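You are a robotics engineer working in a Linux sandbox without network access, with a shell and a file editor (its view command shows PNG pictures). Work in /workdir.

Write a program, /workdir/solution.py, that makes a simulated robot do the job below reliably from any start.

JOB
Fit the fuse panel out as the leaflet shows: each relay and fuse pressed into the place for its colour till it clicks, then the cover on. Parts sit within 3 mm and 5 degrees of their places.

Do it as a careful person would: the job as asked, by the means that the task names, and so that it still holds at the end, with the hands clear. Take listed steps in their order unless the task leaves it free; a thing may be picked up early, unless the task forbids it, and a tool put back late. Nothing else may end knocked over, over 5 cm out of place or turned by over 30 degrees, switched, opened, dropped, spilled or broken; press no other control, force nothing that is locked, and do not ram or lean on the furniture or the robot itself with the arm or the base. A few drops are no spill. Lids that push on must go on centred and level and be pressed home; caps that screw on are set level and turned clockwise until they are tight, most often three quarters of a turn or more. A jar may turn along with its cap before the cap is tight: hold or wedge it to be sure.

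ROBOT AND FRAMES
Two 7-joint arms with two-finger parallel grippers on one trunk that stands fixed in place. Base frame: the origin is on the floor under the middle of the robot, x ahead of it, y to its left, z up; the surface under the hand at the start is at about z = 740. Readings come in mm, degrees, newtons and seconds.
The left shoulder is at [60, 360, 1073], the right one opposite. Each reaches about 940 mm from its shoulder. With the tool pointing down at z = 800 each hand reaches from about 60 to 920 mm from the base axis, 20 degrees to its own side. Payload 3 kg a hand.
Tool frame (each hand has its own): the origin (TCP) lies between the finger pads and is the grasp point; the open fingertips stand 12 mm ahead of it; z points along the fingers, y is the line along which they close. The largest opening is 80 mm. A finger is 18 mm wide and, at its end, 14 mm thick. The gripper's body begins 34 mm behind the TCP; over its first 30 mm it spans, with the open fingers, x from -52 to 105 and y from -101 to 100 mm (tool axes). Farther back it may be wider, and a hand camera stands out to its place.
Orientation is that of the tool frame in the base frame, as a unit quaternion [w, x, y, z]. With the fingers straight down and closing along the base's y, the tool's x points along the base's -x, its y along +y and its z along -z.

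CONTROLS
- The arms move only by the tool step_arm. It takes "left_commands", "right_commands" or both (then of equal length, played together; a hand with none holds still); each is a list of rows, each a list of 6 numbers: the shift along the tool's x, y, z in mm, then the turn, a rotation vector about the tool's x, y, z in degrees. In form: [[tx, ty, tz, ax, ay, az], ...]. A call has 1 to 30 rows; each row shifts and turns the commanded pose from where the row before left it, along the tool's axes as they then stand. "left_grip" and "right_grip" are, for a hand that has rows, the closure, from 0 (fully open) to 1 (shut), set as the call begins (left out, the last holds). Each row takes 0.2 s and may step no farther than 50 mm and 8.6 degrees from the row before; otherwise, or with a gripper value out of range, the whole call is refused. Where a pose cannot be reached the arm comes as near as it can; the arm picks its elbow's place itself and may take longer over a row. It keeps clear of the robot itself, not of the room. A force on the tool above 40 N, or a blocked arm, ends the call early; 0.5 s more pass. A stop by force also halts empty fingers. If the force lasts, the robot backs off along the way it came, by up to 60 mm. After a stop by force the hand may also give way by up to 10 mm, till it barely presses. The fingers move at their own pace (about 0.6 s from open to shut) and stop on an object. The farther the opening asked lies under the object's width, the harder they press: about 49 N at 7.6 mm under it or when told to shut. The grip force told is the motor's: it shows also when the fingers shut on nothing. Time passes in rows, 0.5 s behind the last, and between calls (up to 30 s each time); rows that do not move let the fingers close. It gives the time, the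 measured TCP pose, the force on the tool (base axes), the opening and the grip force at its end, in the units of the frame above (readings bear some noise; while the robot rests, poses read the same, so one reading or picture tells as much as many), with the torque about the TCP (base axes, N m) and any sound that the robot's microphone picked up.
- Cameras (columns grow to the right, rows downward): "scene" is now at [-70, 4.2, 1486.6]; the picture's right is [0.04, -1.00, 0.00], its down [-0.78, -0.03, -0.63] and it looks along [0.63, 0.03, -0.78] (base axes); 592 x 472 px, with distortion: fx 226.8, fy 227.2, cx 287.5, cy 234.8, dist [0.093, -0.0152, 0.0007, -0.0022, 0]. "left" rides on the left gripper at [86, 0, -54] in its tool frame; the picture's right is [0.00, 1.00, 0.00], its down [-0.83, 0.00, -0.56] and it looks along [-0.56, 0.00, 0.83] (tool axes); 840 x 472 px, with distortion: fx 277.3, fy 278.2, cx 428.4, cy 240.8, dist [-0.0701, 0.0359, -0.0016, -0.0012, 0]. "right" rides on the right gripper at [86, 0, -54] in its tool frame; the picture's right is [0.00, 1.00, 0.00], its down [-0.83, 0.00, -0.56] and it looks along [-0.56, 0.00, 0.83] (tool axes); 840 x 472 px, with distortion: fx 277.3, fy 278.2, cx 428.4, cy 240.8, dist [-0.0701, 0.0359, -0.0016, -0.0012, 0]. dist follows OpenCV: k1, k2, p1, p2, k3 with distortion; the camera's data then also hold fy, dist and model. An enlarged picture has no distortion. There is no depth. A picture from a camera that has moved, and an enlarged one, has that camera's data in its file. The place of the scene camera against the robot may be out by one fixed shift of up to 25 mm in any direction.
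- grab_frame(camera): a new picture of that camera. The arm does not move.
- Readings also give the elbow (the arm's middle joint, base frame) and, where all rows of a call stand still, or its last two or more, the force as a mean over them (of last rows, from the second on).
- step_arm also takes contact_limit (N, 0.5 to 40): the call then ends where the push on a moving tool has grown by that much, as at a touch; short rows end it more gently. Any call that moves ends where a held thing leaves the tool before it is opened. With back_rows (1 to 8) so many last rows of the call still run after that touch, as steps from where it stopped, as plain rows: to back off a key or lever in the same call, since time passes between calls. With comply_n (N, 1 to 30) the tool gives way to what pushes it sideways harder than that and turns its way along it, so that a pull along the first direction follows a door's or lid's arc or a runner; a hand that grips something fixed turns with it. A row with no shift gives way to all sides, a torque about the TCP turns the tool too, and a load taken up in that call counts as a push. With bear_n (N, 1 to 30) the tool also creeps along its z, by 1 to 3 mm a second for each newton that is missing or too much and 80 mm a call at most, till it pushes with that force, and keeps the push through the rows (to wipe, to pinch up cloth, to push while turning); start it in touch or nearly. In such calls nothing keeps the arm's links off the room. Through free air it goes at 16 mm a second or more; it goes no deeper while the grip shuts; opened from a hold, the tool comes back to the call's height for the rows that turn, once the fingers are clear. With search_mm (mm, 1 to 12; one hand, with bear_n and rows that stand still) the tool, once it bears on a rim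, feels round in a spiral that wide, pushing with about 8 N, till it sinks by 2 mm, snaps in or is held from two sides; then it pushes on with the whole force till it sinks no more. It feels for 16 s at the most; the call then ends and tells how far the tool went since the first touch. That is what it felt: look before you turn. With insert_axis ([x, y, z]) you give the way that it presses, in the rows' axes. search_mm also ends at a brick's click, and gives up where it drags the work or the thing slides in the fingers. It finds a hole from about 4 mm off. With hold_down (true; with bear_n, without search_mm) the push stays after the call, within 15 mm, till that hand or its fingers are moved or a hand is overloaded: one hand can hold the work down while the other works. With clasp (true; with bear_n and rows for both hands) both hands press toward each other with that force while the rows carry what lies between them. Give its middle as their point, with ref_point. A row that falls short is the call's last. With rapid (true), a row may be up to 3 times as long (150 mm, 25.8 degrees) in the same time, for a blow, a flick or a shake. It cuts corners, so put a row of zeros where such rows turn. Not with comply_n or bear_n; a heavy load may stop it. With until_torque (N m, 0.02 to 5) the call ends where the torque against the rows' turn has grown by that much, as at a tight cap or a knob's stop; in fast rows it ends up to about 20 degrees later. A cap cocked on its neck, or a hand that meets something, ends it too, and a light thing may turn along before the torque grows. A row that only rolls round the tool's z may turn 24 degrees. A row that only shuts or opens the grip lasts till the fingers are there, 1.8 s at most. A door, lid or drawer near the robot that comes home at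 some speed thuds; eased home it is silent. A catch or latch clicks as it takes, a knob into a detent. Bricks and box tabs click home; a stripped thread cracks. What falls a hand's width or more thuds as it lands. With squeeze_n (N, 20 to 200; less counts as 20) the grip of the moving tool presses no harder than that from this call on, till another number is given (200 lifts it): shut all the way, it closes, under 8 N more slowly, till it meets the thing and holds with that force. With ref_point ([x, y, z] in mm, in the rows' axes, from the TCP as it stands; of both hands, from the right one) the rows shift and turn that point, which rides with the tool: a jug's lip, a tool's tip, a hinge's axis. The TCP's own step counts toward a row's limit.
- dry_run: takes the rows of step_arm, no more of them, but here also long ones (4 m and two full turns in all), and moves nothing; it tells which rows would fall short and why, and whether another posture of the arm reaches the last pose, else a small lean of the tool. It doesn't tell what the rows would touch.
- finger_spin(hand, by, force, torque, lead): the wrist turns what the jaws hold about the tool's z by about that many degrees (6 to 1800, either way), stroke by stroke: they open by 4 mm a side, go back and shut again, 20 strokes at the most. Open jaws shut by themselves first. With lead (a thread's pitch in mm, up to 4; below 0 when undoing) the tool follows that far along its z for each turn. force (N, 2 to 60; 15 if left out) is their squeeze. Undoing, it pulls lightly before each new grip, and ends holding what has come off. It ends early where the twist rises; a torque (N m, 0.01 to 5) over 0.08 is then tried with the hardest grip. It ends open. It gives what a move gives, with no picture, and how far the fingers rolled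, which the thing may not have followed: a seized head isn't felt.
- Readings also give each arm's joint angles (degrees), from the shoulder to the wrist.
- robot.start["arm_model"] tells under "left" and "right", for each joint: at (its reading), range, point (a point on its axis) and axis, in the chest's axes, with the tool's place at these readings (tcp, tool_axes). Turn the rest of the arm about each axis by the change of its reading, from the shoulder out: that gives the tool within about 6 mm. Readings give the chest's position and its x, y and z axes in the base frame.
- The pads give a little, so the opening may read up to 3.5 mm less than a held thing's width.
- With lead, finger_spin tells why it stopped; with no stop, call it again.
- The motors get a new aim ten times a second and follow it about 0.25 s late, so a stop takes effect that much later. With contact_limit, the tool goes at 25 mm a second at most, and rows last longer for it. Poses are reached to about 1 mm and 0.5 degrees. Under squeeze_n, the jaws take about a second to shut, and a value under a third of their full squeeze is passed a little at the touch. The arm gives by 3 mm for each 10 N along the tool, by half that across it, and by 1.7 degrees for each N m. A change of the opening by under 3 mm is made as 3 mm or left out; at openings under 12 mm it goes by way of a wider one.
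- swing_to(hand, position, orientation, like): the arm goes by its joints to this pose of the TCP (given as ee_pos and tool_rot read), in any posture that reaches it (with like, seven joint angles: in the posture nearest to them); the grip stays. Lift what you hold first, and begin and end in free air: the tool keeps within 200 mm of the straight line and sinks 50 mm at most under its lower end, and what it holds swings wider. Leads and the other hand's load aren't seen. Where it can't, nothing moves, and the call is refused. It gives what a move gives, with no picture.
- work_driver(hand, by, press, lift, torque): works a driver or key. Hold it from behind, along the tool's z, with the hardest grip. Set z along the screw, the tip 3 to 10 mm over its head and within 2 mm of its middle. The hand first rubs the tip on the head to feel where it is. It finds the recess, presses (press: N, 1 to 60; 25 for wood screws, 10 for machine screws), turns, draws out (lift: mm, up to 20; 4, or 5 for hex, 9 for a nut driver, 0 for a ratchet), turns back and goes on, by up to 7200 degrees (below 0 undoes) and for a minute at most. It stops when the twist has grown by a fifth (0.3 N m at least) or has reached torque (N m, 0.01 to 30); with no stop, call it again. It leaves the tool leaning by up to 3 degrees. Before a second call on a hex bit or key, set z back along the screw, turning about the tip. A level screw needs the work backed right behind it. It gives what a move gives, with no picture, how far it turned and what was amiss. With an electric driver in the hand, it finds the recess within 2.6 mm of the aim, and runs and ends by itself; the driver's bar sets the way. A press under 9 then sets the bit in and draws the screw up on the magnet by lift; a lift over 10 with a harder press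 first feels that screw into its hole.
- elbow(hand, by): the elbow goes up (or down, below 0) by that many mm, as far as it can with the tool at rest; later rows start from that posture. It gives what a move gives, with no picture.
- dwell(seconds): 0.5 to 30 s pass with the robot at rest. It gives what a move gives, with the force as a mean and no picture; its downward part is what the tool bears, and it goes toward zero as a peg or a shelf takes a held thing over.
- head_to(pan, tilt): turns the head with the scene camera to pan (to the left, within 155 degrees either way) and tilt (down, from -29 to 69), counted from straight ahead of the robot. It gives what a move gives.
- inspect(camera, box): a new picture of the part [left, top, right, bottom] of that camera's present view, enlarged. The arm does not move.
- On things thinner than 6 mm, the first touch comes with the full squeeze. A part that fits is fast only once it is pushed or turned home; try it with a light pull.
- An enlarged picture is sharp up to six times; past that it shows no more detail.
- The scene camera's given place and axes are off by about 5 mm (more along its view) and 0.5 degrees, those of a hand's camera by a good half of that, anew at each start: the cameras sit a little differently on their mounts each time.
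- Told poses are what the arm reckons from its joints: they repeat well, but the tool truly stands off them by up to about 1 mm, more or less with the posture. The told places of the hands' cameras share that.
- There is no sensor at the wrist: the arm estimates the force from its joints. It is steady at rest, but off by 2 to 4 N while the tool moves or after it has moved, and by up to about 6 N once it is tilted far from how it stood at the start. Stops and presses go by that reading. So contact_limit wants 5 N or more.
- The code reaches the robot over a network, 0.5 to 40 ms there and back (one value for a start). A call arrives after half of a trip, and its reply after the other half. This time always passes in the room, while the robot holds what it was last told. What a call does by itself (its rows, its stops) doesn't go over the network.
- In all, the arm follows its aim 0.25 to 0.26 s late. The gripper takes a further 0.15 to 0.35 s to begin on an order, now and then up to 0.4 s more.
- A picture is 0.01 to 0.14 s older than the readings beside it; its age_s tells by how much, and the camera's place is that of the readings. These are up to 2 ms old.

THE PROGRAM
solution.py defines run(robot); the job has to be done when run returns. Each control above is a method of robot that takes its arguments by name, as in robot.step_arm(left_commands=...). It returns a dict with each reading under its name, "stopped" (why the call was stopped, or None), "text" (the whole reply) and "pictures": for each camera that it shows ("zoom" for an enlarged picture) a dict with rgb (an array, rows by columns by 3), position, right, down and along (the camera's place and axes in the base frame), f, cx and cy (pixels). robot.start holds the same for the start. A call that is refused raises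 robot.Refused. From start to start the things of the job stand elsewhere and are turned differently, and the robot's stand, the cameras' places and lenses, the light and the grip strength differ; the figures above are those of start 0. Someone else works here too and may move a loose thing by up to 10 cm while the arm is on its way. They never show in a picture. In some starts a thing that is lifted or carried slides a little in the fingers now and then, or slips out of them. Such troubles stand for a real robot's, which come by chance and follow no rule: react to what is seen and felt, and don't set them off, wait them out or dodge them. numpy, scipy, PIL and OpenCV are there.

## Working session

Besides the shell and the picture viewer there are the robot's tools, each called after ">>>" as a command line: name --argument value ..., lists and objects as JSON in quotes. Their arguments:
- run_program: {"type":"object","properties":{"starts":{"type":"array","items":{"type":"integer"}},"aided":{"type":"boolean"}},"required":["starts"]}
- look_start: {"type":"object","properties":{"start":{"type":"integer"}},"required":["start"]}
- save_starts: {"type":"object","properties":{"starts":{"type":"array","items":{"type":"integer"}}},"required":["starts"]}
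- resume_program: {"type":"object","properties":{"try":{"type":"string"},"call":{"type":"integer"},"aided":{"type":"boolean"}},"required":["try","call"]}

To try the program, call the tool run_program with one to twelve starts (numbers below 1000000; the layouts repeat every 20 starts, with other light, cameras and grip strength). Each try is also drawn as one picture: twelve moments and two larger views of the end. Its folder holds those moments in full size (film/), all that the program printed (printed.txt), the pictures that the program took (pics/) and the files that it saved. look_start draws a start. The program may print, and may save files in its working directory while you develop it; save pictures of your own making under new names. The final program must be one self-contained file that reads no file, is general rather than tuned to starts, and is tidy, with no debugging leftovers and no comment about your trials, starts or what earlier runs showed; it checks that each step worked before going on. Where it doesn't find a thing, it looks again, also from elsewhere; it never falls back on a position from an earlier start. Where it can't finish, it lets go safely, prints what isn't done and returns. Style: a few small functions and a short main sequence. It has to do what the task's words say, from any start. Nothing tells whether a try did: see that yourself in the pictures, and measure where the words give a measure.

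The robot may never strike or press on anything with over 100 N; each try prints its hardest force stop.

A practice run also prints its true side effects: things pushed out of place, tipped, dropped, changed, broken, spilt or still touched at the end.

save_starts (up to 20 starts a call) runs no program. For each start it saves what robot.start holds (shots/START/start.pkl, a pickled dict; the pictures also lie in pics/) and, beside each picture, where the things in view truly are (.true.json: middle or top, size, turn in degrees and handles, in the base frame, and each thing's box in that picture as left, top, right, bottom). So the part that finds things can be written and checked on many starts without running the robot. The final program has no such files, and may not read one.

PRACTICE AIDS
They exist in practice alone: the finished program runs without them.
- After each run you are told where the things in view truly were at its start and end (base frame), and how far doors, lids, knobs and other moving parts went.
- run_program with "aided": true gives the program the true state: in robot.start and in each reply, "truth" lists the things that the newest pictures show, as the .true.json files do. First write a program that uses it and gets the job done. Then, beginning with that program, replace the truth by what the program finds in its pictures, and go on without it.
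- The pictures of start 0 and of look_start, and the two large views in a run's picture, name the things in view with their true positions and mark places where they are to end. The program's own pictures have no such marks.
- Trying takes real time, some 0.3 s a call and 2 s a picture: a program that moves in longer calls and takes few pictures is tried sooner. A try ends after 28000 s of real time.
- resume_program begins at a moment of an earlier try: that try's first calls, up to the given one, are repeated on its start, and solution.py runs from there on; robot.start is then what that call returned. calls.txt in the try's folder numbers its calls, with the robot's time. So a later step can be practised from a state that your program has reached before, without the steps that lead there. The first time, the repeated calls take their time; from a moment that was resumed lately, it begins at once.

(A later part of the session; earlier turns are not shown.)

```bash
cd /workdir; ls; cat build; wc -l src/*
```

```text
S.py
__pycache__
build
cal.pkl
calib2.py
calib3.py
calib_cover.py
calib_panel.py
calib_part.py
calib_part2.py
calib_part3.py
col.py
ctx.py
dev.py
ed.py
ev.py
finger.pkl
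lib0.py
mont.py
old
pics
pk.py
pl.py
ps.py
runs
shots
show.py
solution.py
src
start0
t_any.py
t_big.py
t_cc.py
t_col.py
t_cov.py
t_cov2.py
t_cov3.py
t_cv.py
t_eo.py
t_eo2.py
t_h.py
t_hb.py
t_hb2.py
t_hb3.py
t_held.py
t_held2.py
t_held3.py
t_hh.py
t_map.py
t_parts.py
t_plan.py
t_show.py
t_sv.py
v
x_cover.txt
z_dev.txt
z_fault.txt
#!/bin/bash
cd /workdir; cat src/*.py > solution.py
[ "$1" = dev -o "$1" = fault ] && cat z_dev.txt >> solution.py
[ "$1" = fault ] && cat z_fault.txt >> solution.py
python -m py_compile solution.py && wc -l solution.py
  259 src/a_geom.py
   78 src/b_models.py
  328 src/c_vision.py
  157 src/d_arm.py
  141 src/e_plan.py
  399 src/f_job.py
 1362 total
```

```bash
cd /workdir; cat src/a_geom.py src/b_models.py
```

```text
"""Fits out a fuse panel as its leaflet shows, and puts the cover on.

One hand takes each part off the bench and passes it to the other, which then holds it by its head,
sights it onto its socket and presses it in. Things are located by fitting their edges to pictures
from the hand cameras. Poses are 4 x 4 matrices in the base frame; units are mm, degrees and newtons.
"""
import itertools
from collections import namedtuple
from contextlib import suppress

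import cv2
import numpy as np
from numpy.linalg import inv, norm
from scipy.spatial.transform import Rotation

X, Y, Z = np.eye(3)


# ---------------------------------------------------------------- poses

def shift(*xyz):
    pose = np.eye(4)
    pose[:3, 3] = np.ravel(xyz)
    return pose


def turn(degrees):
    """The pose that turns by a rotation vector."""
    pose = np.eye(4)
    pose[:3, :3] = Rotation.from_rotvec(np.array(degrees, float), degrees=True).as_matrix()
    return pose


def frame(x, z):
    """The pose at the origin that has these x and z axes."""
    pose = np.eye(4)
    pose[:3, :3] = np.transpose([x, np.cross(z, x), z])
    return pose


def place_of(pose):
    return pose[:3, 3]


def rotation_of(pose):
    return Rotation.from_matrix(pose[:3, :3]).as_rotvec(degrees=True)


def apply(pose, points):
    return np.asarray(points, float) @ pose[:3, :3].T + place_of(pose)


def nudge(pose, step):
    """The pose shifted by step[:3] and turned about its own origin by step[3:], in base axes."""
    return shift(place_of(pose) + step[:3]) @ turn(step[3:]) @ shift(-place_of(pose)) @ pose


def distance(a, b):
    return norm(place_of(a) - place_of(b))


def angle(a, b):
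    return norm(rotation_of(inv(a) @ b))


def heading(vector):
    return np.degrees(np.arctan2(vector[1], vector[0]))


def wrapped(degrees):
    return (degrees + 180) % 360 - 180


# ---------------------------------------------------------------- boxes

Body = namedtuple('Body', 'pose boxes')


def box(size, centre=(0, 0, 0)):
    """A box as its lowest and highest corner."""
    return np.array(centre, float) + np.outer([-0.5, 0.5], size)


def corners(block):
    return np.array(list(itertools.product(*np.transpose(block))))


def lowest(body):
    return min(apply(body.pose, corners(block))[:, 2].min() for block in body.boxes)


def box_edges(block):
    return [(a, b) for a, b in itertools.combinations(corners(block), 2) if np.count_nonzero(a != b) == 1]


def ring(size, centre):
    """The four edges of a level rectangle, anticlockwise from above."""
    points = centre + np.array([(-1, -1, 0), (1, -1, 0), (1, 1, 0), (-1, 1, 0)]) * np.r_[size[:2], 0] / 2
    return list(zip(points, np.roll(points, -1, axis=0)))


def hidden(points, eye, bodies):
    """Which points the bodies hide from the eye."""
    result = np.zeros(len(points), bool)
    for pose, boxes in bodies:
        back, boxes = inv(pose), np.array(boxes)
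        starts = apply(back, points)[:, None]
        rays = apply(back, eye) - starts + 1e-9
        low, high = (boxes[:, 0] + 0.15 - starts) / rays, (boxes[:, 1] - 0.15 - starts) / rays
        enter, leave = np.minimum(low, high).max(2), np.maximum(low, high).min(2)
        result |= ((leave > np.maximum(enter, 0)) & (enter < 1)).any(1)
    return result


def clearance(body, others):
    """The least gap between a body and the others, by separating axes; below zero where they overlap."""
    least, own = np.inf, np.array(body.boxes)
    for other in others:
        pose, boxes = inv(body.pose) @ other.pose, np.array(other.boxes)
        sides = pose[:3, :3].T
        axes = np.vstack([np.eye(3), sides, np.cross(np.eye(3)[:, None], sides).reshape(9, 3)])
        lengths = norm(axes, axis=1)
        axes = axes[lengths > 0.01] / lengths[lengths > 0.01, None]
        between = np.abs((apply(pose, boxes.mean(1)) - own.mean(1)[:, None]) @ axes.T)
        extents = np.diff(own, axis=1) @ np.abs(axes.T) + np.diff(boxes, axis=1)[:, 0] @ np.abs(sides @ axes.T)
        least = min(least, (between - extents / 2).max(2).min())
    return least


# ---------------------------------------------------------------- fitting shapes to pictures

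Fit = namedtuple('Fit', 'pose score evidence')


class Shape:
    """The straight edges of a thing, as points to look for in pictures, and the boxes that it fills.

    With lit_side, each edge runs so that its brighter side lies to the left in the picture.
    """

    def __init__(self, edges, boxes, spacing, lit_side=False):
        points, directions = [], []
        for a, b in np.array(edges, float):
            count = int(round(norm((b - a) / spacing)))
            points += [a + (b - a) * (i + 1) / (count + 1) for i in range(count)]
            directions += [(b - a) / norm(b - a)] * count
        self.points, self.directions = np.array(points), np.array(directions)
        self.boxes, self.lit_side = np.array(boxes), lit_side


class View:
    """An enlarged picture with its camera's pose, and the bodies known to stand in front of it."""

    def __init__(self, picture, camera, screens=()):
        self.rgb = cv2.GaussianBlur(picture['rgb'].astype(np.float32), (0, 0), 0.9)
        self.eye, self.axes = place_of(camera), camera[:3, :3].T
        self.f, self.centre = picture['f'], np.array([picture['cx'], picture['cy']])
        self.size = np.array(self.rgb.shape[1::-1])
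        self.screens = list(screens)
        pixels = self.rgb[::4, ::4].reshape(-1, 3)
        self.grey = np.median(pixels[pixels.mean(1) > 0.6 * np.percentile(pixels.mean(1), 75)], axis=0)

    def project(self, points):
        local = (points - self.eye) @ self.axes.T
        return local[..., :2] / np.maximum(local[..., 2:], 1) * self.f + self.centre

    def at_height(self, pixels, z):
        rays = (np.asarray(pixels, float) - self.centre) / self.f @ self.axes[:2] + self.axes[2]
        return self.eye + rays * (z - self.eye[2]) / np.minimum(rays[..., 2:], -1e-3)

    def scale(self, point):
        """Pixels per mm at a point."""
        return self.f / max((point - self.eye) @ self.axes[2], 1)

    def shows(self, points, margin=3):
        pixels = self.project(points)
        inside = np.all((pixels > margin) & (pixels < self.size - margin), axis=1)
        return inside & ~hidden(points, self.eye, self.screens)

    def sample(self, pixels):
        return cv2.remap(self.rgb, pixels.astype(np.float32), None, cv2.INTER_LINEAR, borderMode=cv2.BORDER_REPLICATE)


def find_edges(view, shape, pose, reach):
    """Looks across each visible edge of the shape, up to reach mm away, for the edge in the picture.

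    Returns the shape's points, their normals in the picture, the pixel offsets and the edges' contrasts.
    """
    points = apply(pose, shape.points)
    seen = view.shows(points) & ~hidden(points, view.eye, [Body(pose, shape.boxes)])
    if not seen.any():
        return np.zeros((0, 3)), np.zeros((0, 2)), np.zeros(0), np.zeros(0)
    points = points[seen]
    pixels = view.project(points)
    along = view.project(points + shape.directions[seen] @ pose[:3, :3].T) - pixels
    along /= norm(along, axis=1, keepdims=True) + 1e-9
    normals = along[:, ::-1] * [1, -1]
    half = int(np.clip(reach * view.scale(place_of(pose)), 2, 50))
    steps = np.arange(-half - 2, half + 3)
    lines = pixels[:, None] + steps[:, None] * normals[:, None]
    profile = sum(view.sample(lines + side * along[:, None]) for side in (-1.5, 0, 1.5)) / 3
    change = profile[:, 2:] - profile[:, :-2]
    contrast = np.maximum(change.mean(2), 0) if shape.lit_side else np.sqrt((change ** 2).mean(2))
    inner = contrast[:, 1:-1]
    peaks = inner * (inner >= contrast[:, :-2]) * (inner >= contrast[:, 2:])
    best = np.argmax(np.sqrt(peaks) * np.exp(-(steps[2:-2] / half) ** 2 / 1.5), axis=1)
    before, peak, after = (contrast[np.arange(len(best)), best + i] for i in range(3))
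    offsets = best - half + np.clip((before - after) / (2 * (before - 2 * peak + after) - 1e-6), -0.5, 0.5)
    return points, normals, offsets, peaks[np.arange(len(best)), best]


def fit_step(views, shape, pose, guess, freedom, reach):
    """Moves the pose toward the edges within reach; returns it with how well each edge point agrees."""
    slopes, misses, weights = [], [], []
    for view in views:
        points, normals, offsets, contrast = find_edges(view, shape, pose, reach)
        levers = np.radians(points - place_of(pose))
        moves = [axis + 0 * levers for axis in np.eye(3)] + [np.cross(axis, levers) for axis in np.eye(3)]
        slopes.append(((view.project(points + moves) - view.project(points)) * normals).sum(2).T)
        misses.append(offsets)
        weights.append(np.clip(contrast / 8 - 0.4, 0, 1))
    slopes, misses, weights = np.vstack(slopes) * freedom, np.concatenate(misses), np.concatenate(weights)
    if len(misses) < 12:
        return pose, np.zeros(1)
    tolerance = max(0.35 * reach * views[0].scale(place_of(pose)), 0.8)
    drift = np.r_[place_of(pose) - place_of(guess), rotation_of(pose @ inv(guess))] / freedom
    step = np.zeros(6)
    for _ in range(5):
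        trust = weights / (1 + ((misses - slopes @ step) / tolerance) ** 2) ** 2
        weighted = slopes.T * trust / (3 * tolerance ** 2)
        step = np.linalg.solve(weighted @ slopes + np.eye(6), weighted @ misses - drift)
    return nudge(pose, step * freedom), weights * np.exp(-((misses - slopes @ step) / (1.5 * tolerance)) ** 2)


def fit(views, shape, guesses, freedom, reaches):
    """Finds the pose near one of the guesses at which a shape's edges lie on those in the views.

    freedom tells how far a guess may be off along x, y, z (mm) and about them (degrees). The search
    narrows through the reaches, dropping the worst guesses on the way.
    """
    tries, freedom = [(guess, None, guess) for guess in guesses], np.maximum(freedom, 1e-3)
    for count, reach in enumerate(reaches):
        tries = [(*fit_step(views, shape, pose, guess, freedom, reach), guess) for pose, _, guess in tries]
        tries.sort(key=lambda attempt: -attempt[1].mean() * attempt[1].sum())
        if count > 0:
            tries = tries[:max(6, len(tries) * 2 // 3)]
    pose, agreement, _ = tries[0]
    return Fit(pose, agreement.mean(), agreement.mean() * agreement.sum())


def best_of(fits, least_score):
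    """The pose with the most evidence among the fits that are good enough, or None."""
    good = [found for found in fits if found.score > least_score]
    return max(good, key=lambda found: found.evidence).pose if good else None


def around(pose, step, axes=(X, Y)):
    """The pose, and the poses a step away from it along the axes."""
    return [pose] + [shift(side * step * axis) @ pose for axis in axes for side in (-1, 1)]


# ---------------------------------------------------------------- the hands and the things of the job

DOWN = frame(-X, -Z)
CAMERA = shift(86, 0, -54) @ turn(-34.24 * Y) @ frame(Y, Z)
LENS_F, LENS_CENTRE, PICTURE_SIZE = 277.5, np.array([428.4, 240.8]), np.array([840, 472])
FINGER_EDGES = np.array([[(8.36, 9.56, 10.84), (8.56, 9.46, -5.1)], [(8.29, 8.08, -5.76), (-9.16, 8.07, -5.78)],
                         [(7.77, 9.33, 10.54), (4.7, 0.21, 12.76)], [(-9.75, 8.17, -5.1), (-10.43, 0.29, -4.54)]])
FINGER_BOXES = np.array([[(-9.5, 0, -6), (9.5, 15.5, 12.5)], [(-11, 4, -20), (11, 24, -6)],
                         [(-11, 12, -34), (11, 30, -20)]])
PALM_BOXES = np.array([[(-24, -101, -110), (24, 101, -34)], [(-52, -20, -110), (-24, 20, -45)],
                       [(24, -24, -110), (105, 24, -37)], [(-60, -60, -260), (60, 60, -100)]])


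def both_fingers(points, gap):
    """Edges or boxes of one finger, measured from its pad, for both fingers at this opening."""
    points = points + gap / 2 * Y
    return np.concatenate([points, points * [1, -1, 1]])


def fingers(pose, gap):
    return Body(pose, np.sort(both_fingers(FINGER_BOXES, gap), axis=1))


def hand(pose, gap):
    return Body(pose, np.concatenate([fingers(pose, gap).boxes, PALM_BOXES]))


class Kind:
    """A kind of part. Its origin is the middle of its case; x is its width, y its thickness, z along its pins."""

    def __init__(self, name, size, chamfer, pin, pin_places, rim, row, pitch, count):
        self.name, self.size = name, np.array(size)
        self.tip = size[2] / 2 + pin[2]
        case, ends = box(self.size - 2 * chamfer * Z), self.size - 2 * chamfer * (X + Y)
        pins = [box(pin, (x, y, self.tip - pin[2] / 2)) for x, y in pin_places]
        pin_edges = [edge for block in pins for edge in box_edges(block)]
        chamfers = ring(ends, size[2] / 2 * Z) + ring(ends, -size[2] / 2 * Z)
        self.rough = Shape(box_edges(box(self.size - 0.6)) + pin_edges, [box(self.size - 0.6)] + pins, 3.5)
        self.shape = Shape(box_edges(case) + chamfers + pin_edges, [case, box(ends)] + pins, 2)
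        self.end_on = Shape(box_edges(case) + chamfers + pin_edges, self.shape.boxes, np.array([3, size[1] / 15, 3]))
        self.rim = rim
        self.sockets = [np.array([row, ((count - 1) / 2 - i) * pitch, 0]) for i in range(count)]


RELAY = Kind('relay', (28.2, 22, 26.1), 0.95, (2.9, 0.8, 10.3), [(x, y) for x in (-7.5, 7.5) for y in (-4.1, 4.1)],
             rim=(35.25, 29.22), row=28, pitch=50, count=4)
FUSE = Kind('fuse', (29.2, 9, 21.6), 0.7, (7.9, 0.8, 12.3), [(-8.1, 0), (8.1, 0)],
            rim=(36.35, 16.04), row=-22, pitch=29, count=7)

# The panel's origin is its middle, level with the sockets' rims; the relays' row lies toward its x.
PANEL_HEIGHT, SOCKET_DEPTH, LEDGE_DEPTH = 36, 6, 12.5
PANEL = Shape([edge for kind in (RELAY, FUSE) for socket in kind.sockets for edge in ring(kind.rim, socket)],
              [box((115, 219, 22), -25 * Z), box((110, 214, 14), -7 * Z), box((98, 262, 4), -34 * Z)]
              + [box((10, 10, 4), (x, y, -30)) for x in (-40, 40) for y in (-121, 121)], 4, lit_side=True)
BENCH = np.array([(-370, -630), (340, 630)])

# The cover's origin is the middle of its handle, which runs along x.
COVER_HEIGHT, HANDLE, LID = 48, box((55, 13, 17)), box((220.5, 116.5, 39), -28.5 * Z)
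COVER_EDGES = box_edges(HANDLE) + ring(LID[1] - LID[0], -9 * Z)
HANDLE_ENDS = [(a, b) for a, b in box_edges(HANDLE) if a[1] != b[1]]
COVER, HELD_COVER = (Shape(COVER_EDGES + weight * HANDLE_ENDS, [HANDLE, LID], 4) for weight in (0, 5))
STRIP_HEIGHT = 19

# The leaflet's origin is the middle of its lower edge; x runs up the page and y to the left.
LEAFLET_FOOT, LEAFLET_LEAN = 4.4, turn(-60 * Y)
LEAFLET = Shape(ring((297, 420), 148.5 * X), [box((302, 422, 12), (146, 0, -6))], 8, lit_side=True)
DRAWING_MIDDLE, DRAWING_SCALE = np.array([64, -125.6, 0]), 0.521

HUES = {'red': 2, 'orange': 28, 'yellow': 52, 'green': 137, 'teal': 183, 'blue': 222, 'purple': 268}

Part = namedtuple('Part', 'colour kind pose')
Slot = namedtuple('Slot', 'colour kind socket')


def body_of(part):
    return Body(part.pose, part.kind.shape.boxes)
```

```bash
cd /workdir; cat src/c_vision.py
```

```text
# ---------------------------------------------------------------- finding things in pictures

COLOURS = [*HUES, 'white']
WARM = [COLOURS.index('orange'), COLOURS.index('yellow')]
FLAT, ON_SIDE, ON_HEAD, UPRIGHT = frame(Y, X), frame(Z, X), frame(X, Z), DOWN
PLAN_CORNER, PLAN_SIZE = np.array([0, -900]), (1300, 1800)


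def toned(view, rgb=None):
    """The picture's colours, or samples of them, in units of the bench's grey; glare stays white."""
    return np.minimum((view.rgb if rgb is None else rgb) / view.grey, 255 / view.grey.max())


def lookalikes(colour):
    """The labels that a colour may get: glare makes orange look yellow."""
    return WARM if COLOURS.index(colour) in WARM else [COLOURS.index(colour)]


def colour_labels(rgb, white=1.08):
    """For each pixel its index in COLOURS, or -1."""
    hue, saturation, value = cv2.split(cv2.cvtColor(rgb.astype(np.float32), cv2.COLOR_RGB2HSV))
    nearest = np.argmin([np.abs(wrapped(hue - known)) for known in HUES.values()], axis=0)
    coloured = (saturation > 0.14) & (saturation * value > 0.19)
    return np.where(coloured, nearest, np.where(value > white, COLOURS.index('white'), -1))


def morph(mask, operation, width):
    disc = cv2.getStructuringElement(cv2.MORPH_ELLIPSE, (width, width))
    return cv2.morphologyEx(mask.astype(np.uint8), operation, disc)


def silhouette(view, bodies):
    mask = np.zeros(view.rgb.shape[:2], np.uint8)
    for pose, boxes in bodies:
        for block in boxes:
            pixels = view.project(apply(pose, corners(block)))
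            cv2.fillConvexPoly(mask, cv2.convexHull(pixels.round().astype(np.int32)), 1)
    return mask > 0


def footprints(views, masks, heights, width):
    """Outlines on the bench of the things, at least so wide, that fill the masks between two heights."""
    plan = np.zeros(PLAN_SIZE[::-1], np.uint8)
    for view, mask in zip(views, masks):
        pixels = np.float32([(0, 0), (1, 0), (1, 1), (0, 1)] * view.size)
        warps = [cv2.getPerspectiveTransform(pixels, np.float32(view.at_height(pixels, z)[:, :2] - PLAN_CORNER))
                 for z in heights]
        plan |= np.min([cv2.warpPerspective(mask.astype(np.uint8), warp, PLAN_SIZE) for warp in warps], axis=0)
    cv2.drawContours(plan, cv2.findContours(plan, cv2.RETR_EXTERNAL, cv2.CHAIN_APPROX_SIMPLE)[0], -1, 1, cv2.FILLED)
    found = cv2.findContours(morph(plan, cv2.MORPH_OPEN, width), cv2.RETR_EXTERNAL, cv2.CHAIN_APPROX_SIMPLE)[0]
    return [np.float32(outline[:, 0] + PLAN_CORNER) for outline in found]


def rectangle(outline, z):
    """Pose, length and width of the rectangle round an outline; x runs along its length."""
    middle, sides, yaw = cv2.minAreaRect(outline)
    return shift(*middle, z) @ turn((yaw + 90 * (sides[1] > sides[0])) * Z), max(sides), min(sides)


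def find_panel(view, table):
    dark = morph(toned(view).mean(2) < 0.6, cv2.MORPH_CLOSE, 5)
    fits = []
    for outline in footprints([view], [dark], (table, table + 22), 81):
        pose, length, width = rectangle(outline, table + PANEL_HEIGHT)
        if 190 < length < 260 and 95 < width < 150:
            guesses = [guess for yaw in (-90, 90) for guess in around(pose @ turn(yaw * Z), 5)]
            fits.append(fit([view], PANEL, guesses, [8, 8, 8, 0, 0, 3], [8, 6, 4, 3, 2, 2]))
    return best_of(fits, 0.55)


def find_leaflet(views, table):
    fits = []
    for outline in footprints(views, [toned(view).mean(2) > 1.15 for view in views], [table + LEAFLET_FOOT], 41):
        left, right = (np.r_[outline[np.argmin(outline @ (1, -0.6 * side))], table + LEAFLET_FOOT] for side in (1, -1))
        if 300 < norm(left - right) < 520:
            along = (left - right) / norm(left - right)
            middles = [(left + right) / 2, left - 200 * along, right + 200 * along]
            guesses = [guess for middle in middles
                       for guess in around(shift(middle) @ turn((heading(along) - 90) * Z) @ LEAFLET_LEAN, 10)]
            fits.append(fit(views, LEAFLET, guesses, [15, 15, 1, 0, 0, 5], [16, 12, 8, 5, 3, 3]))
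    return best_of(fits, 0.4)


def read_leaflet(view, leaflet):
    """The slots in working order, with the colours that the drawing from above gives them; None if unclear."""
    places = [(kind, socket) for kind in (RELAY, FUSE) for socket in kind.sockets]
    marks = DRAWING_MIDDLE + DRAWING_SCALE * np.array([socket for _, socket in places])
    patch = np.array([(x, y, 0) for x in (-4, -2, 0, 2, 4) for y in (-1, 0, 1)])
    paper = np.median(view.sample(view.project(apply(leaflet, DRAWING_MIDDLE - 40 * X + 5 * patch[None]))), axis=1)
    slips = [(x, y, 0) for x in range(-6, 7, 2) for y in range(-5, 6)]
    samples = [view.sample(view.project(apply(leaflet, marks[:, None] + patch + slip))) / paper for slip in slips]
    clearest = max(samples, key=lambda rgb: np.ptp(rgb, axis=2).mean())
    labels = colour_labels(1.5 * np.median(clearest, axis=1)[None], white=1.0)[0]
    if (labels < 0).any() or not view.shows(apply(leaflet, marks)).all():
        return None
    return [Slot(COLOURS[label], *place) for label, place in zip(labels, places)]


def find_strips(views, table):
    """The wooden strips, as bodies to keep clear of."""
    wood = [np.isin(colour_labels(toned(view)), WARM) for view in views]
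    found = [rectangle(outline, table + STRIP_HEIGHT / 2) for outline in footprints(views, wood, (table, table + 14), 43)]
    return [Body(pose, [box((length - 2, width - 1, STRIP_HEIGHT))]) for pose, length, width in found if width < 75]


def handles(view, z):
    """Where dark patches of about the size of the cover's handle lie, if they are at this height."""
    found, brightness = [], toned(view).mean(2)
    for level in (0.5, 0.38, 0.29, 0.22):
        dark = morph(brightness < level, cv2.MORPH_OPEN, int(8 * view.f / (view.eye[2] - z)))
        for pixels in cv2.findContours(dark, cv2.RETR_LIST, cv2.CHAIN_APPROX_SIMPLE)[0]:
            outline = np.float32(view.at_height(pixels[:, 0], z)[:, :2])
            pose, length, width = rectangle(outline, z)
            sized = 45 < length < 85 and width < 34 and cv2.contourArea(outline) > 0.7 * length * width
            if sized and view.shows(place_of(pose)[None])[0] and all(distance(pose, other) > 4 for other in found):
                found.append(pose)
    return found


def find_cover(views, scene):
    """The cover's pose, flat on the bench or else lying on something; None if it is not seen."""
    def guesses(view, pose, lift, tilts):
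        place = view.at_height(view.project(place_of(pose)), pose[2, 3] + lift)
        return [shift(place - place_of(pose)) @ pose @ turn((*tilt, 0)) for tilt in tilts]

    def possible(found):
        sunk = distance(found.pose, scene.cover_seat) < 15 and found.pose[2, 3] < scene.cover_seat[2, 3] - 2.5
        return not sunk and lowest(Body(found.pose, [LID])) > scene.table - 4 and scene.on_bench(place_of(found.pose))

    seen = [(view, pose) for view in views for pose in handles(view, scene.table + COVER_HEIGHT)]
    flat = [fit(views, COVER, around(pose, 3), [4, 4, 1, 0, 0, 5], [6, 4, 3, 2, 2]) for _, pose in seen]
    cover = best_of(filter(possible, flat), 0.55)
    if cover is not None:
        return cover
    tilts = list(itertools.product((0, -12, 12, -24, 24), (0, -11, 11)))
    tilted = [fit(views, COVER, guesses(view, pose, lift, tilts), [6, 6, 6, 7, 6, 6], [9, 7, 5, 4, 3, 2, 1.5, 1.5])
              for view, pose in seen for lift in (2, 13, 24, 35)]
    return best_of(filter(possible, tilted), 0.36)


def resting(kind, face, place, floor, yaws):
    """Poses of a part that rests with this face on a floor."""
    return [shift(*place[:2], floor - lowest(Body(face, kind.shape.boxes))) @ turn(yaw * Z) @ face for yaw in yaws]


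def by_colour(found, view, colour, kind):
    """A fit of a part, marked down where its upper face lacks the colour."""
    points = apply(found.pose, np.array(list(itertools.product((-0.42, -0.15, 0.15, 0.42), repeat=3))) * kind.size)
    upper = points[np.argsort(-points[:, 2])[:16]]
    share = np.isin(colour_labels(toned(view, view.sample(view.project(upper[None])))), lookalikes(colour)).mean()
    return Fit(found.pose, found.score * share, found.evidence * share)


def patches(mask, scale):
    """The middle pixels of those patches in a mask that are about as large as a part."""
    depth = cv2.distanceTransform(morph(mask, cv2.MORPH_CLOSE, 3), cv2.DIST_L2, 5)
    depth = cv2.GaussianBlur(depth, (0, 0), 2 * scale)
    while depth.max() > 3 * scale:
        _, deepest, _, pixel = cv2.minMaxLoc(depth)
        cv2.circle(depth, pixel, int(deepest + 12 * scale), 0, cv2.FILLED)
        if deepest < 20 * scale:
            yield pixel


def sightings(view, scene):
    """For each patch with the colour of a part: the colour, the kind and the patch's place.

    A white patch counts only beside brass pins, and a wood-coloured one only off the strips.
    """
    scale = view.f / (view.eye[2] - scene.table)
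    labels = np.where(silhouette(view, view.screens), -1, colour_labels(toned(view)))
    warm = np.isin(labels, WARM)
    brass = warm > morph(morph(warm, cv2.MORPH_OPEN, int(12 * scale)), cv2.MORPH_DILATE, int(6 * scale))
    from_brass = cv2.distanceTransform(1 - morph(brass, cv2.MORPH_OPEN, 2), cv2.DIST_L2, 5) / scale
    labels[warm & silhouette(view, scene.strips)] = -1
    for colour, kind in {slot.colour: slot.kind for slot in scene.slots}.items():
        for pixel in patches(labels == COLOURS.index(colour), scale):
            places = (view.at_height(pixel, z) for z in np.arange(scene.table + 80, scene.table, -2))
            place = next(at for at in places if at[2] < scene.floor_at(at) + 0.8 * kind.size[1])
            if scene.on_bench(place) and (colour != 'white' or from_brass[pixel[::-1]] < 30):
                yield colour, kind, place


def rough_fit(view, colour, kind, place, floor):
    """Fits a part to a patch of its colour, lying flat or else on any face."""
    fits = []
    for face in (FLAT, ON_SIDE, ON_HEAD, UPRIGHT):
        height = resting(kind, face, place, floor, [0])[0][2, 3] + 3
        guesses = resting(kind, face, view.at_height(view.project(place), height), floor, range(0, 360, 20))
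        fits.append(by_colour(fit([view], kind.rough, guesses, [6, 6, 1.5, 4, 4, 15], [8, 6, 4, 3, 2, 2]),
                              view, colour, kind))
        if fits[-1].score > 0.7:
            break
    return max(fits, key=lambda found: found.score * found.evidence)


def face_up(part):
    """A part is the same after half a turn about its pins: of both poses, the one with y upward."""
    return part if part.pose[2, 1] > 0 else part._replace(pose=part.pose @ turn(180 * Z))


def find_parts(views, scene):
    """The loose parts: for each colour the clearest finds, as many as there are slots left for them."""
    finds = []
    for view in views:
        for colour, kind, place in sightings(view, scene):
            known = any(score > 0.6 and norm(place_of(part.pose) - place) < 14 for part, score in finds)
            if not known and view.shows(place[None], 20)[0]:
                found = rough_fit(view, colour, kind, place, scene.floor_at(place))
                finds.append((face_up(Part(colour, kind, found.pose)), found.score))
    parts, wanted = [], [lookalikes(slot.colour) for slot in scene.open_slots()]
    for part, score in sorted(finds, key=lambda find: -find[1]):
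        new = all(distance(part.pose, other.pose) > 17 for other in parts)
        if score > 0.25 and new and lookalikes(part.colour) in wanted:
            parts.append(part)
            wanted.remove(lookalikes(part.colour))
    return parts


def close_fit(views, kind, guesses, freedom):
    """Fits a part's plain outline first, then its whole shape with the chamfers."""
    pose = fit(views, kind.rough, guesses, freedom, [7, 5, 4, 3, 2, 2, 1.5]).pose
    return fit(views, kind.shape, around(pose, 1.2, (X, Y, Z)), freedom, [2, 1.2, 0.8, 0.5, 0.5])


def fit_lying(view, part, floor):
    """The part's pose if a close view shows it lying flat about where it was seen, else None."""
    yaws = heading(part.pose[:, 2]) + np.arange(0, 360, 90)
    guesses = [guess for pose in resting(part.kind, FLAT, place_of(part.pose), floor, yaws) for guess in around(pose, 3)]
    found = close_fit([view], part.kind, guesses, [4, 4, 0.7, 0.7, 0.7, 8])
    return best_of([by_colour(found, view, part.colour, part.kind)], 0.66)


def patch_middle(views, part):
    """Where the rays meet that go through the patch of a part's colour in each view."""
    across = []
    for view in views:
        expected = view.project(place_of(part.pose))
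        mask = np.isin(colour_labels(toned(view)), lookalikes(part.colour)) & ~silhouette(view, view.screens)
        mask = morph(mask, cv2.MORPH_OPEN, int(4 * view.scale(place_of(part.pose))))
        pixel = min(cv2.connectedComponentsWithStats(mask)[3][1:], key=lambda at: norm(at - expected), default=expected)
        ray = view.at_height(pixel, 0) - view.eye
        across.append(np.eye(3) - np.outer(ray, ray) / (ray @ ray))
    return np.linalg.solve(sum(across), sum(each @ view.eye for each, view in zip(across, views)))


def fit_anyhow(views, part):
    """The part's pose, however it leans or stands, from two close views; None if it is not there."""
    places = [place_of(part.pose) + 2 * Z, patch_middle(views, part)]
    places = places[:1 + (3 < norm(places[1] - places[0]) < 45)]
    leans = [turn(16 * np.array([np.cos(way), np.sin(way), 0])) for way in np.arange(5) * 0.4 * np.pi]
    fits = []
    for place, face in itertools.product(places, (FLAT, ON_SIDE, ON_HEAD, UPRIGHT)):
        guesses = [shift(place) @ turn(yaw * Z) @ lean @ face for yaw in range(0, 360, 20) for lean in leans]
        found = close_fit(views, part.kind, guesses, [6, 6, 6, 15, 15, 15])
        fits.append(by_colour(found, views[0], part.colour, part.kind))
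    return best_of(fits, 0.3)


def fit_held(views, shape, expected):
    """A held thing's pose from views in the tool frame, or None. It may have slid or swung between the pads."""
    guesses = [nudge(expected, np.array([x, 0, z, 0, swing, 0]))
               for x, z, swing in itertools.product(range(-6, 7, 3), range(-3, 10, 3), range(-16, 17, 8))]
    fits = [fit(views, shape, [guess], [4, 0.7, 4, 0.7, 6, 0.7], [3, 2, 1.2, 0.8, 0.5, 0.5]) for guess in guesses]
    best = max(fits, key=lambda found: found.score - distance(found.pose, expected) / 100 - angle(found.pose, expected) / 500)
    return best.pose if best.score > 0.42 else None


def true_colour(view, part):
    """Tells a part's colour from its lookalikes, by the pixels of its case that are free of glare."""
    case = silhouette(view, [Body(part.pose, [box(part.kind.size - 1.5)])]) & ~silhouette(view, view.screens)
    labels = colour_labels(toned(view))[case & (view.rgb.max(2) < 248)]
    votes = {label: np.sum(labels == label) for label in lookalikes(part.colour)}
    return COLOURS[max(votes, key=votes.get)] if max(votes.values()) > 50 else part.colour


def calibrated_camera(picture, gap):
    """The camera's pose in the tool frame, from a picture of the fingers; None if they are unclear."""
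    pads = Shape(both_fingers(FINGER_EDGES, gap), [box((1, 1, 1), -100 * Z)], 1)
    guesses = [shift(step) for step in itertools.product((-4, 0, 4), repeat=3)]
    found = fit([View(picture, CAMERA)], pads, guesses, [5, 5, 5, 0.3, 0.3, 0.3], [5, 3, 2, 1, 0.6, 0.4])
    return inv(found.pose) @ CAMERA if found.score > 0.7 else None


class Scene:
    """What is known about the bench."""

    def __init__(self):
        self.panel = self.leaflet = self.cover = None
        self.slots, self.strips, self.loose, self.seated = [], [], [], {}

    @property
    def table(self):
        return self.panel[2, 3] - PANEL_HEIGHT

    @property
    def cover_seat(self):
        return self.panel @ shift((COVER_HEIGHT - LEDGE_DEPTH) * Z) @ turn(90 * Z)

    def open_slots(self):
        return [slot for number, slot in enumerate(self.slots) if number not in self.seated]

    def seat(self, slot):
        """A slot's part as it sits when it is home."""
        middle = slot.socket + (slot.kind.size[2] / 2 - SOCKET_DEPTH) * Z
        return Part(slot.colour, slot.kind, self.panel @ shift(middle) @ DOWN)

    def on_bench(self, place):
        offset = (place - place_of(self.panel))[:2]
        return all(BENCH[0] < offset) and all(offset < BENCH[1])

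    def floor_at(self, place):
        """The height of the bench, or of what stands on it, at a place."""
        tops = [self.table]
        lids = [] if self.cover is None else [Body(self.cover, [LID])]
        for pose, boxes in [Body(self.panel, PANEL.boxes), *self.strips, *lids]:
            local = apply(inv(pose), place)[:2]
            tops += [pose[2, 3] + high[2] for low, high in boxes if all(low[:2] < local) and all(local < high[:2])]
        return max(tops)

    def obstacles(self, but=None):
        """Everything that stands on the bench, but for one loose part or the cover."""
        bodies = [Body(self.panel, PANEL.boxes), *self.strips]
        bodies += [body_of(part) for part in [*self.loose, *self.seated.values()] if part is not but]
        return bodies + [Body(pose, shape.boxes) for pose, shape in ((self.leaflet, LEAFLET), (self.cover, COVER))
                         if pose is not None and pose is not but]
```

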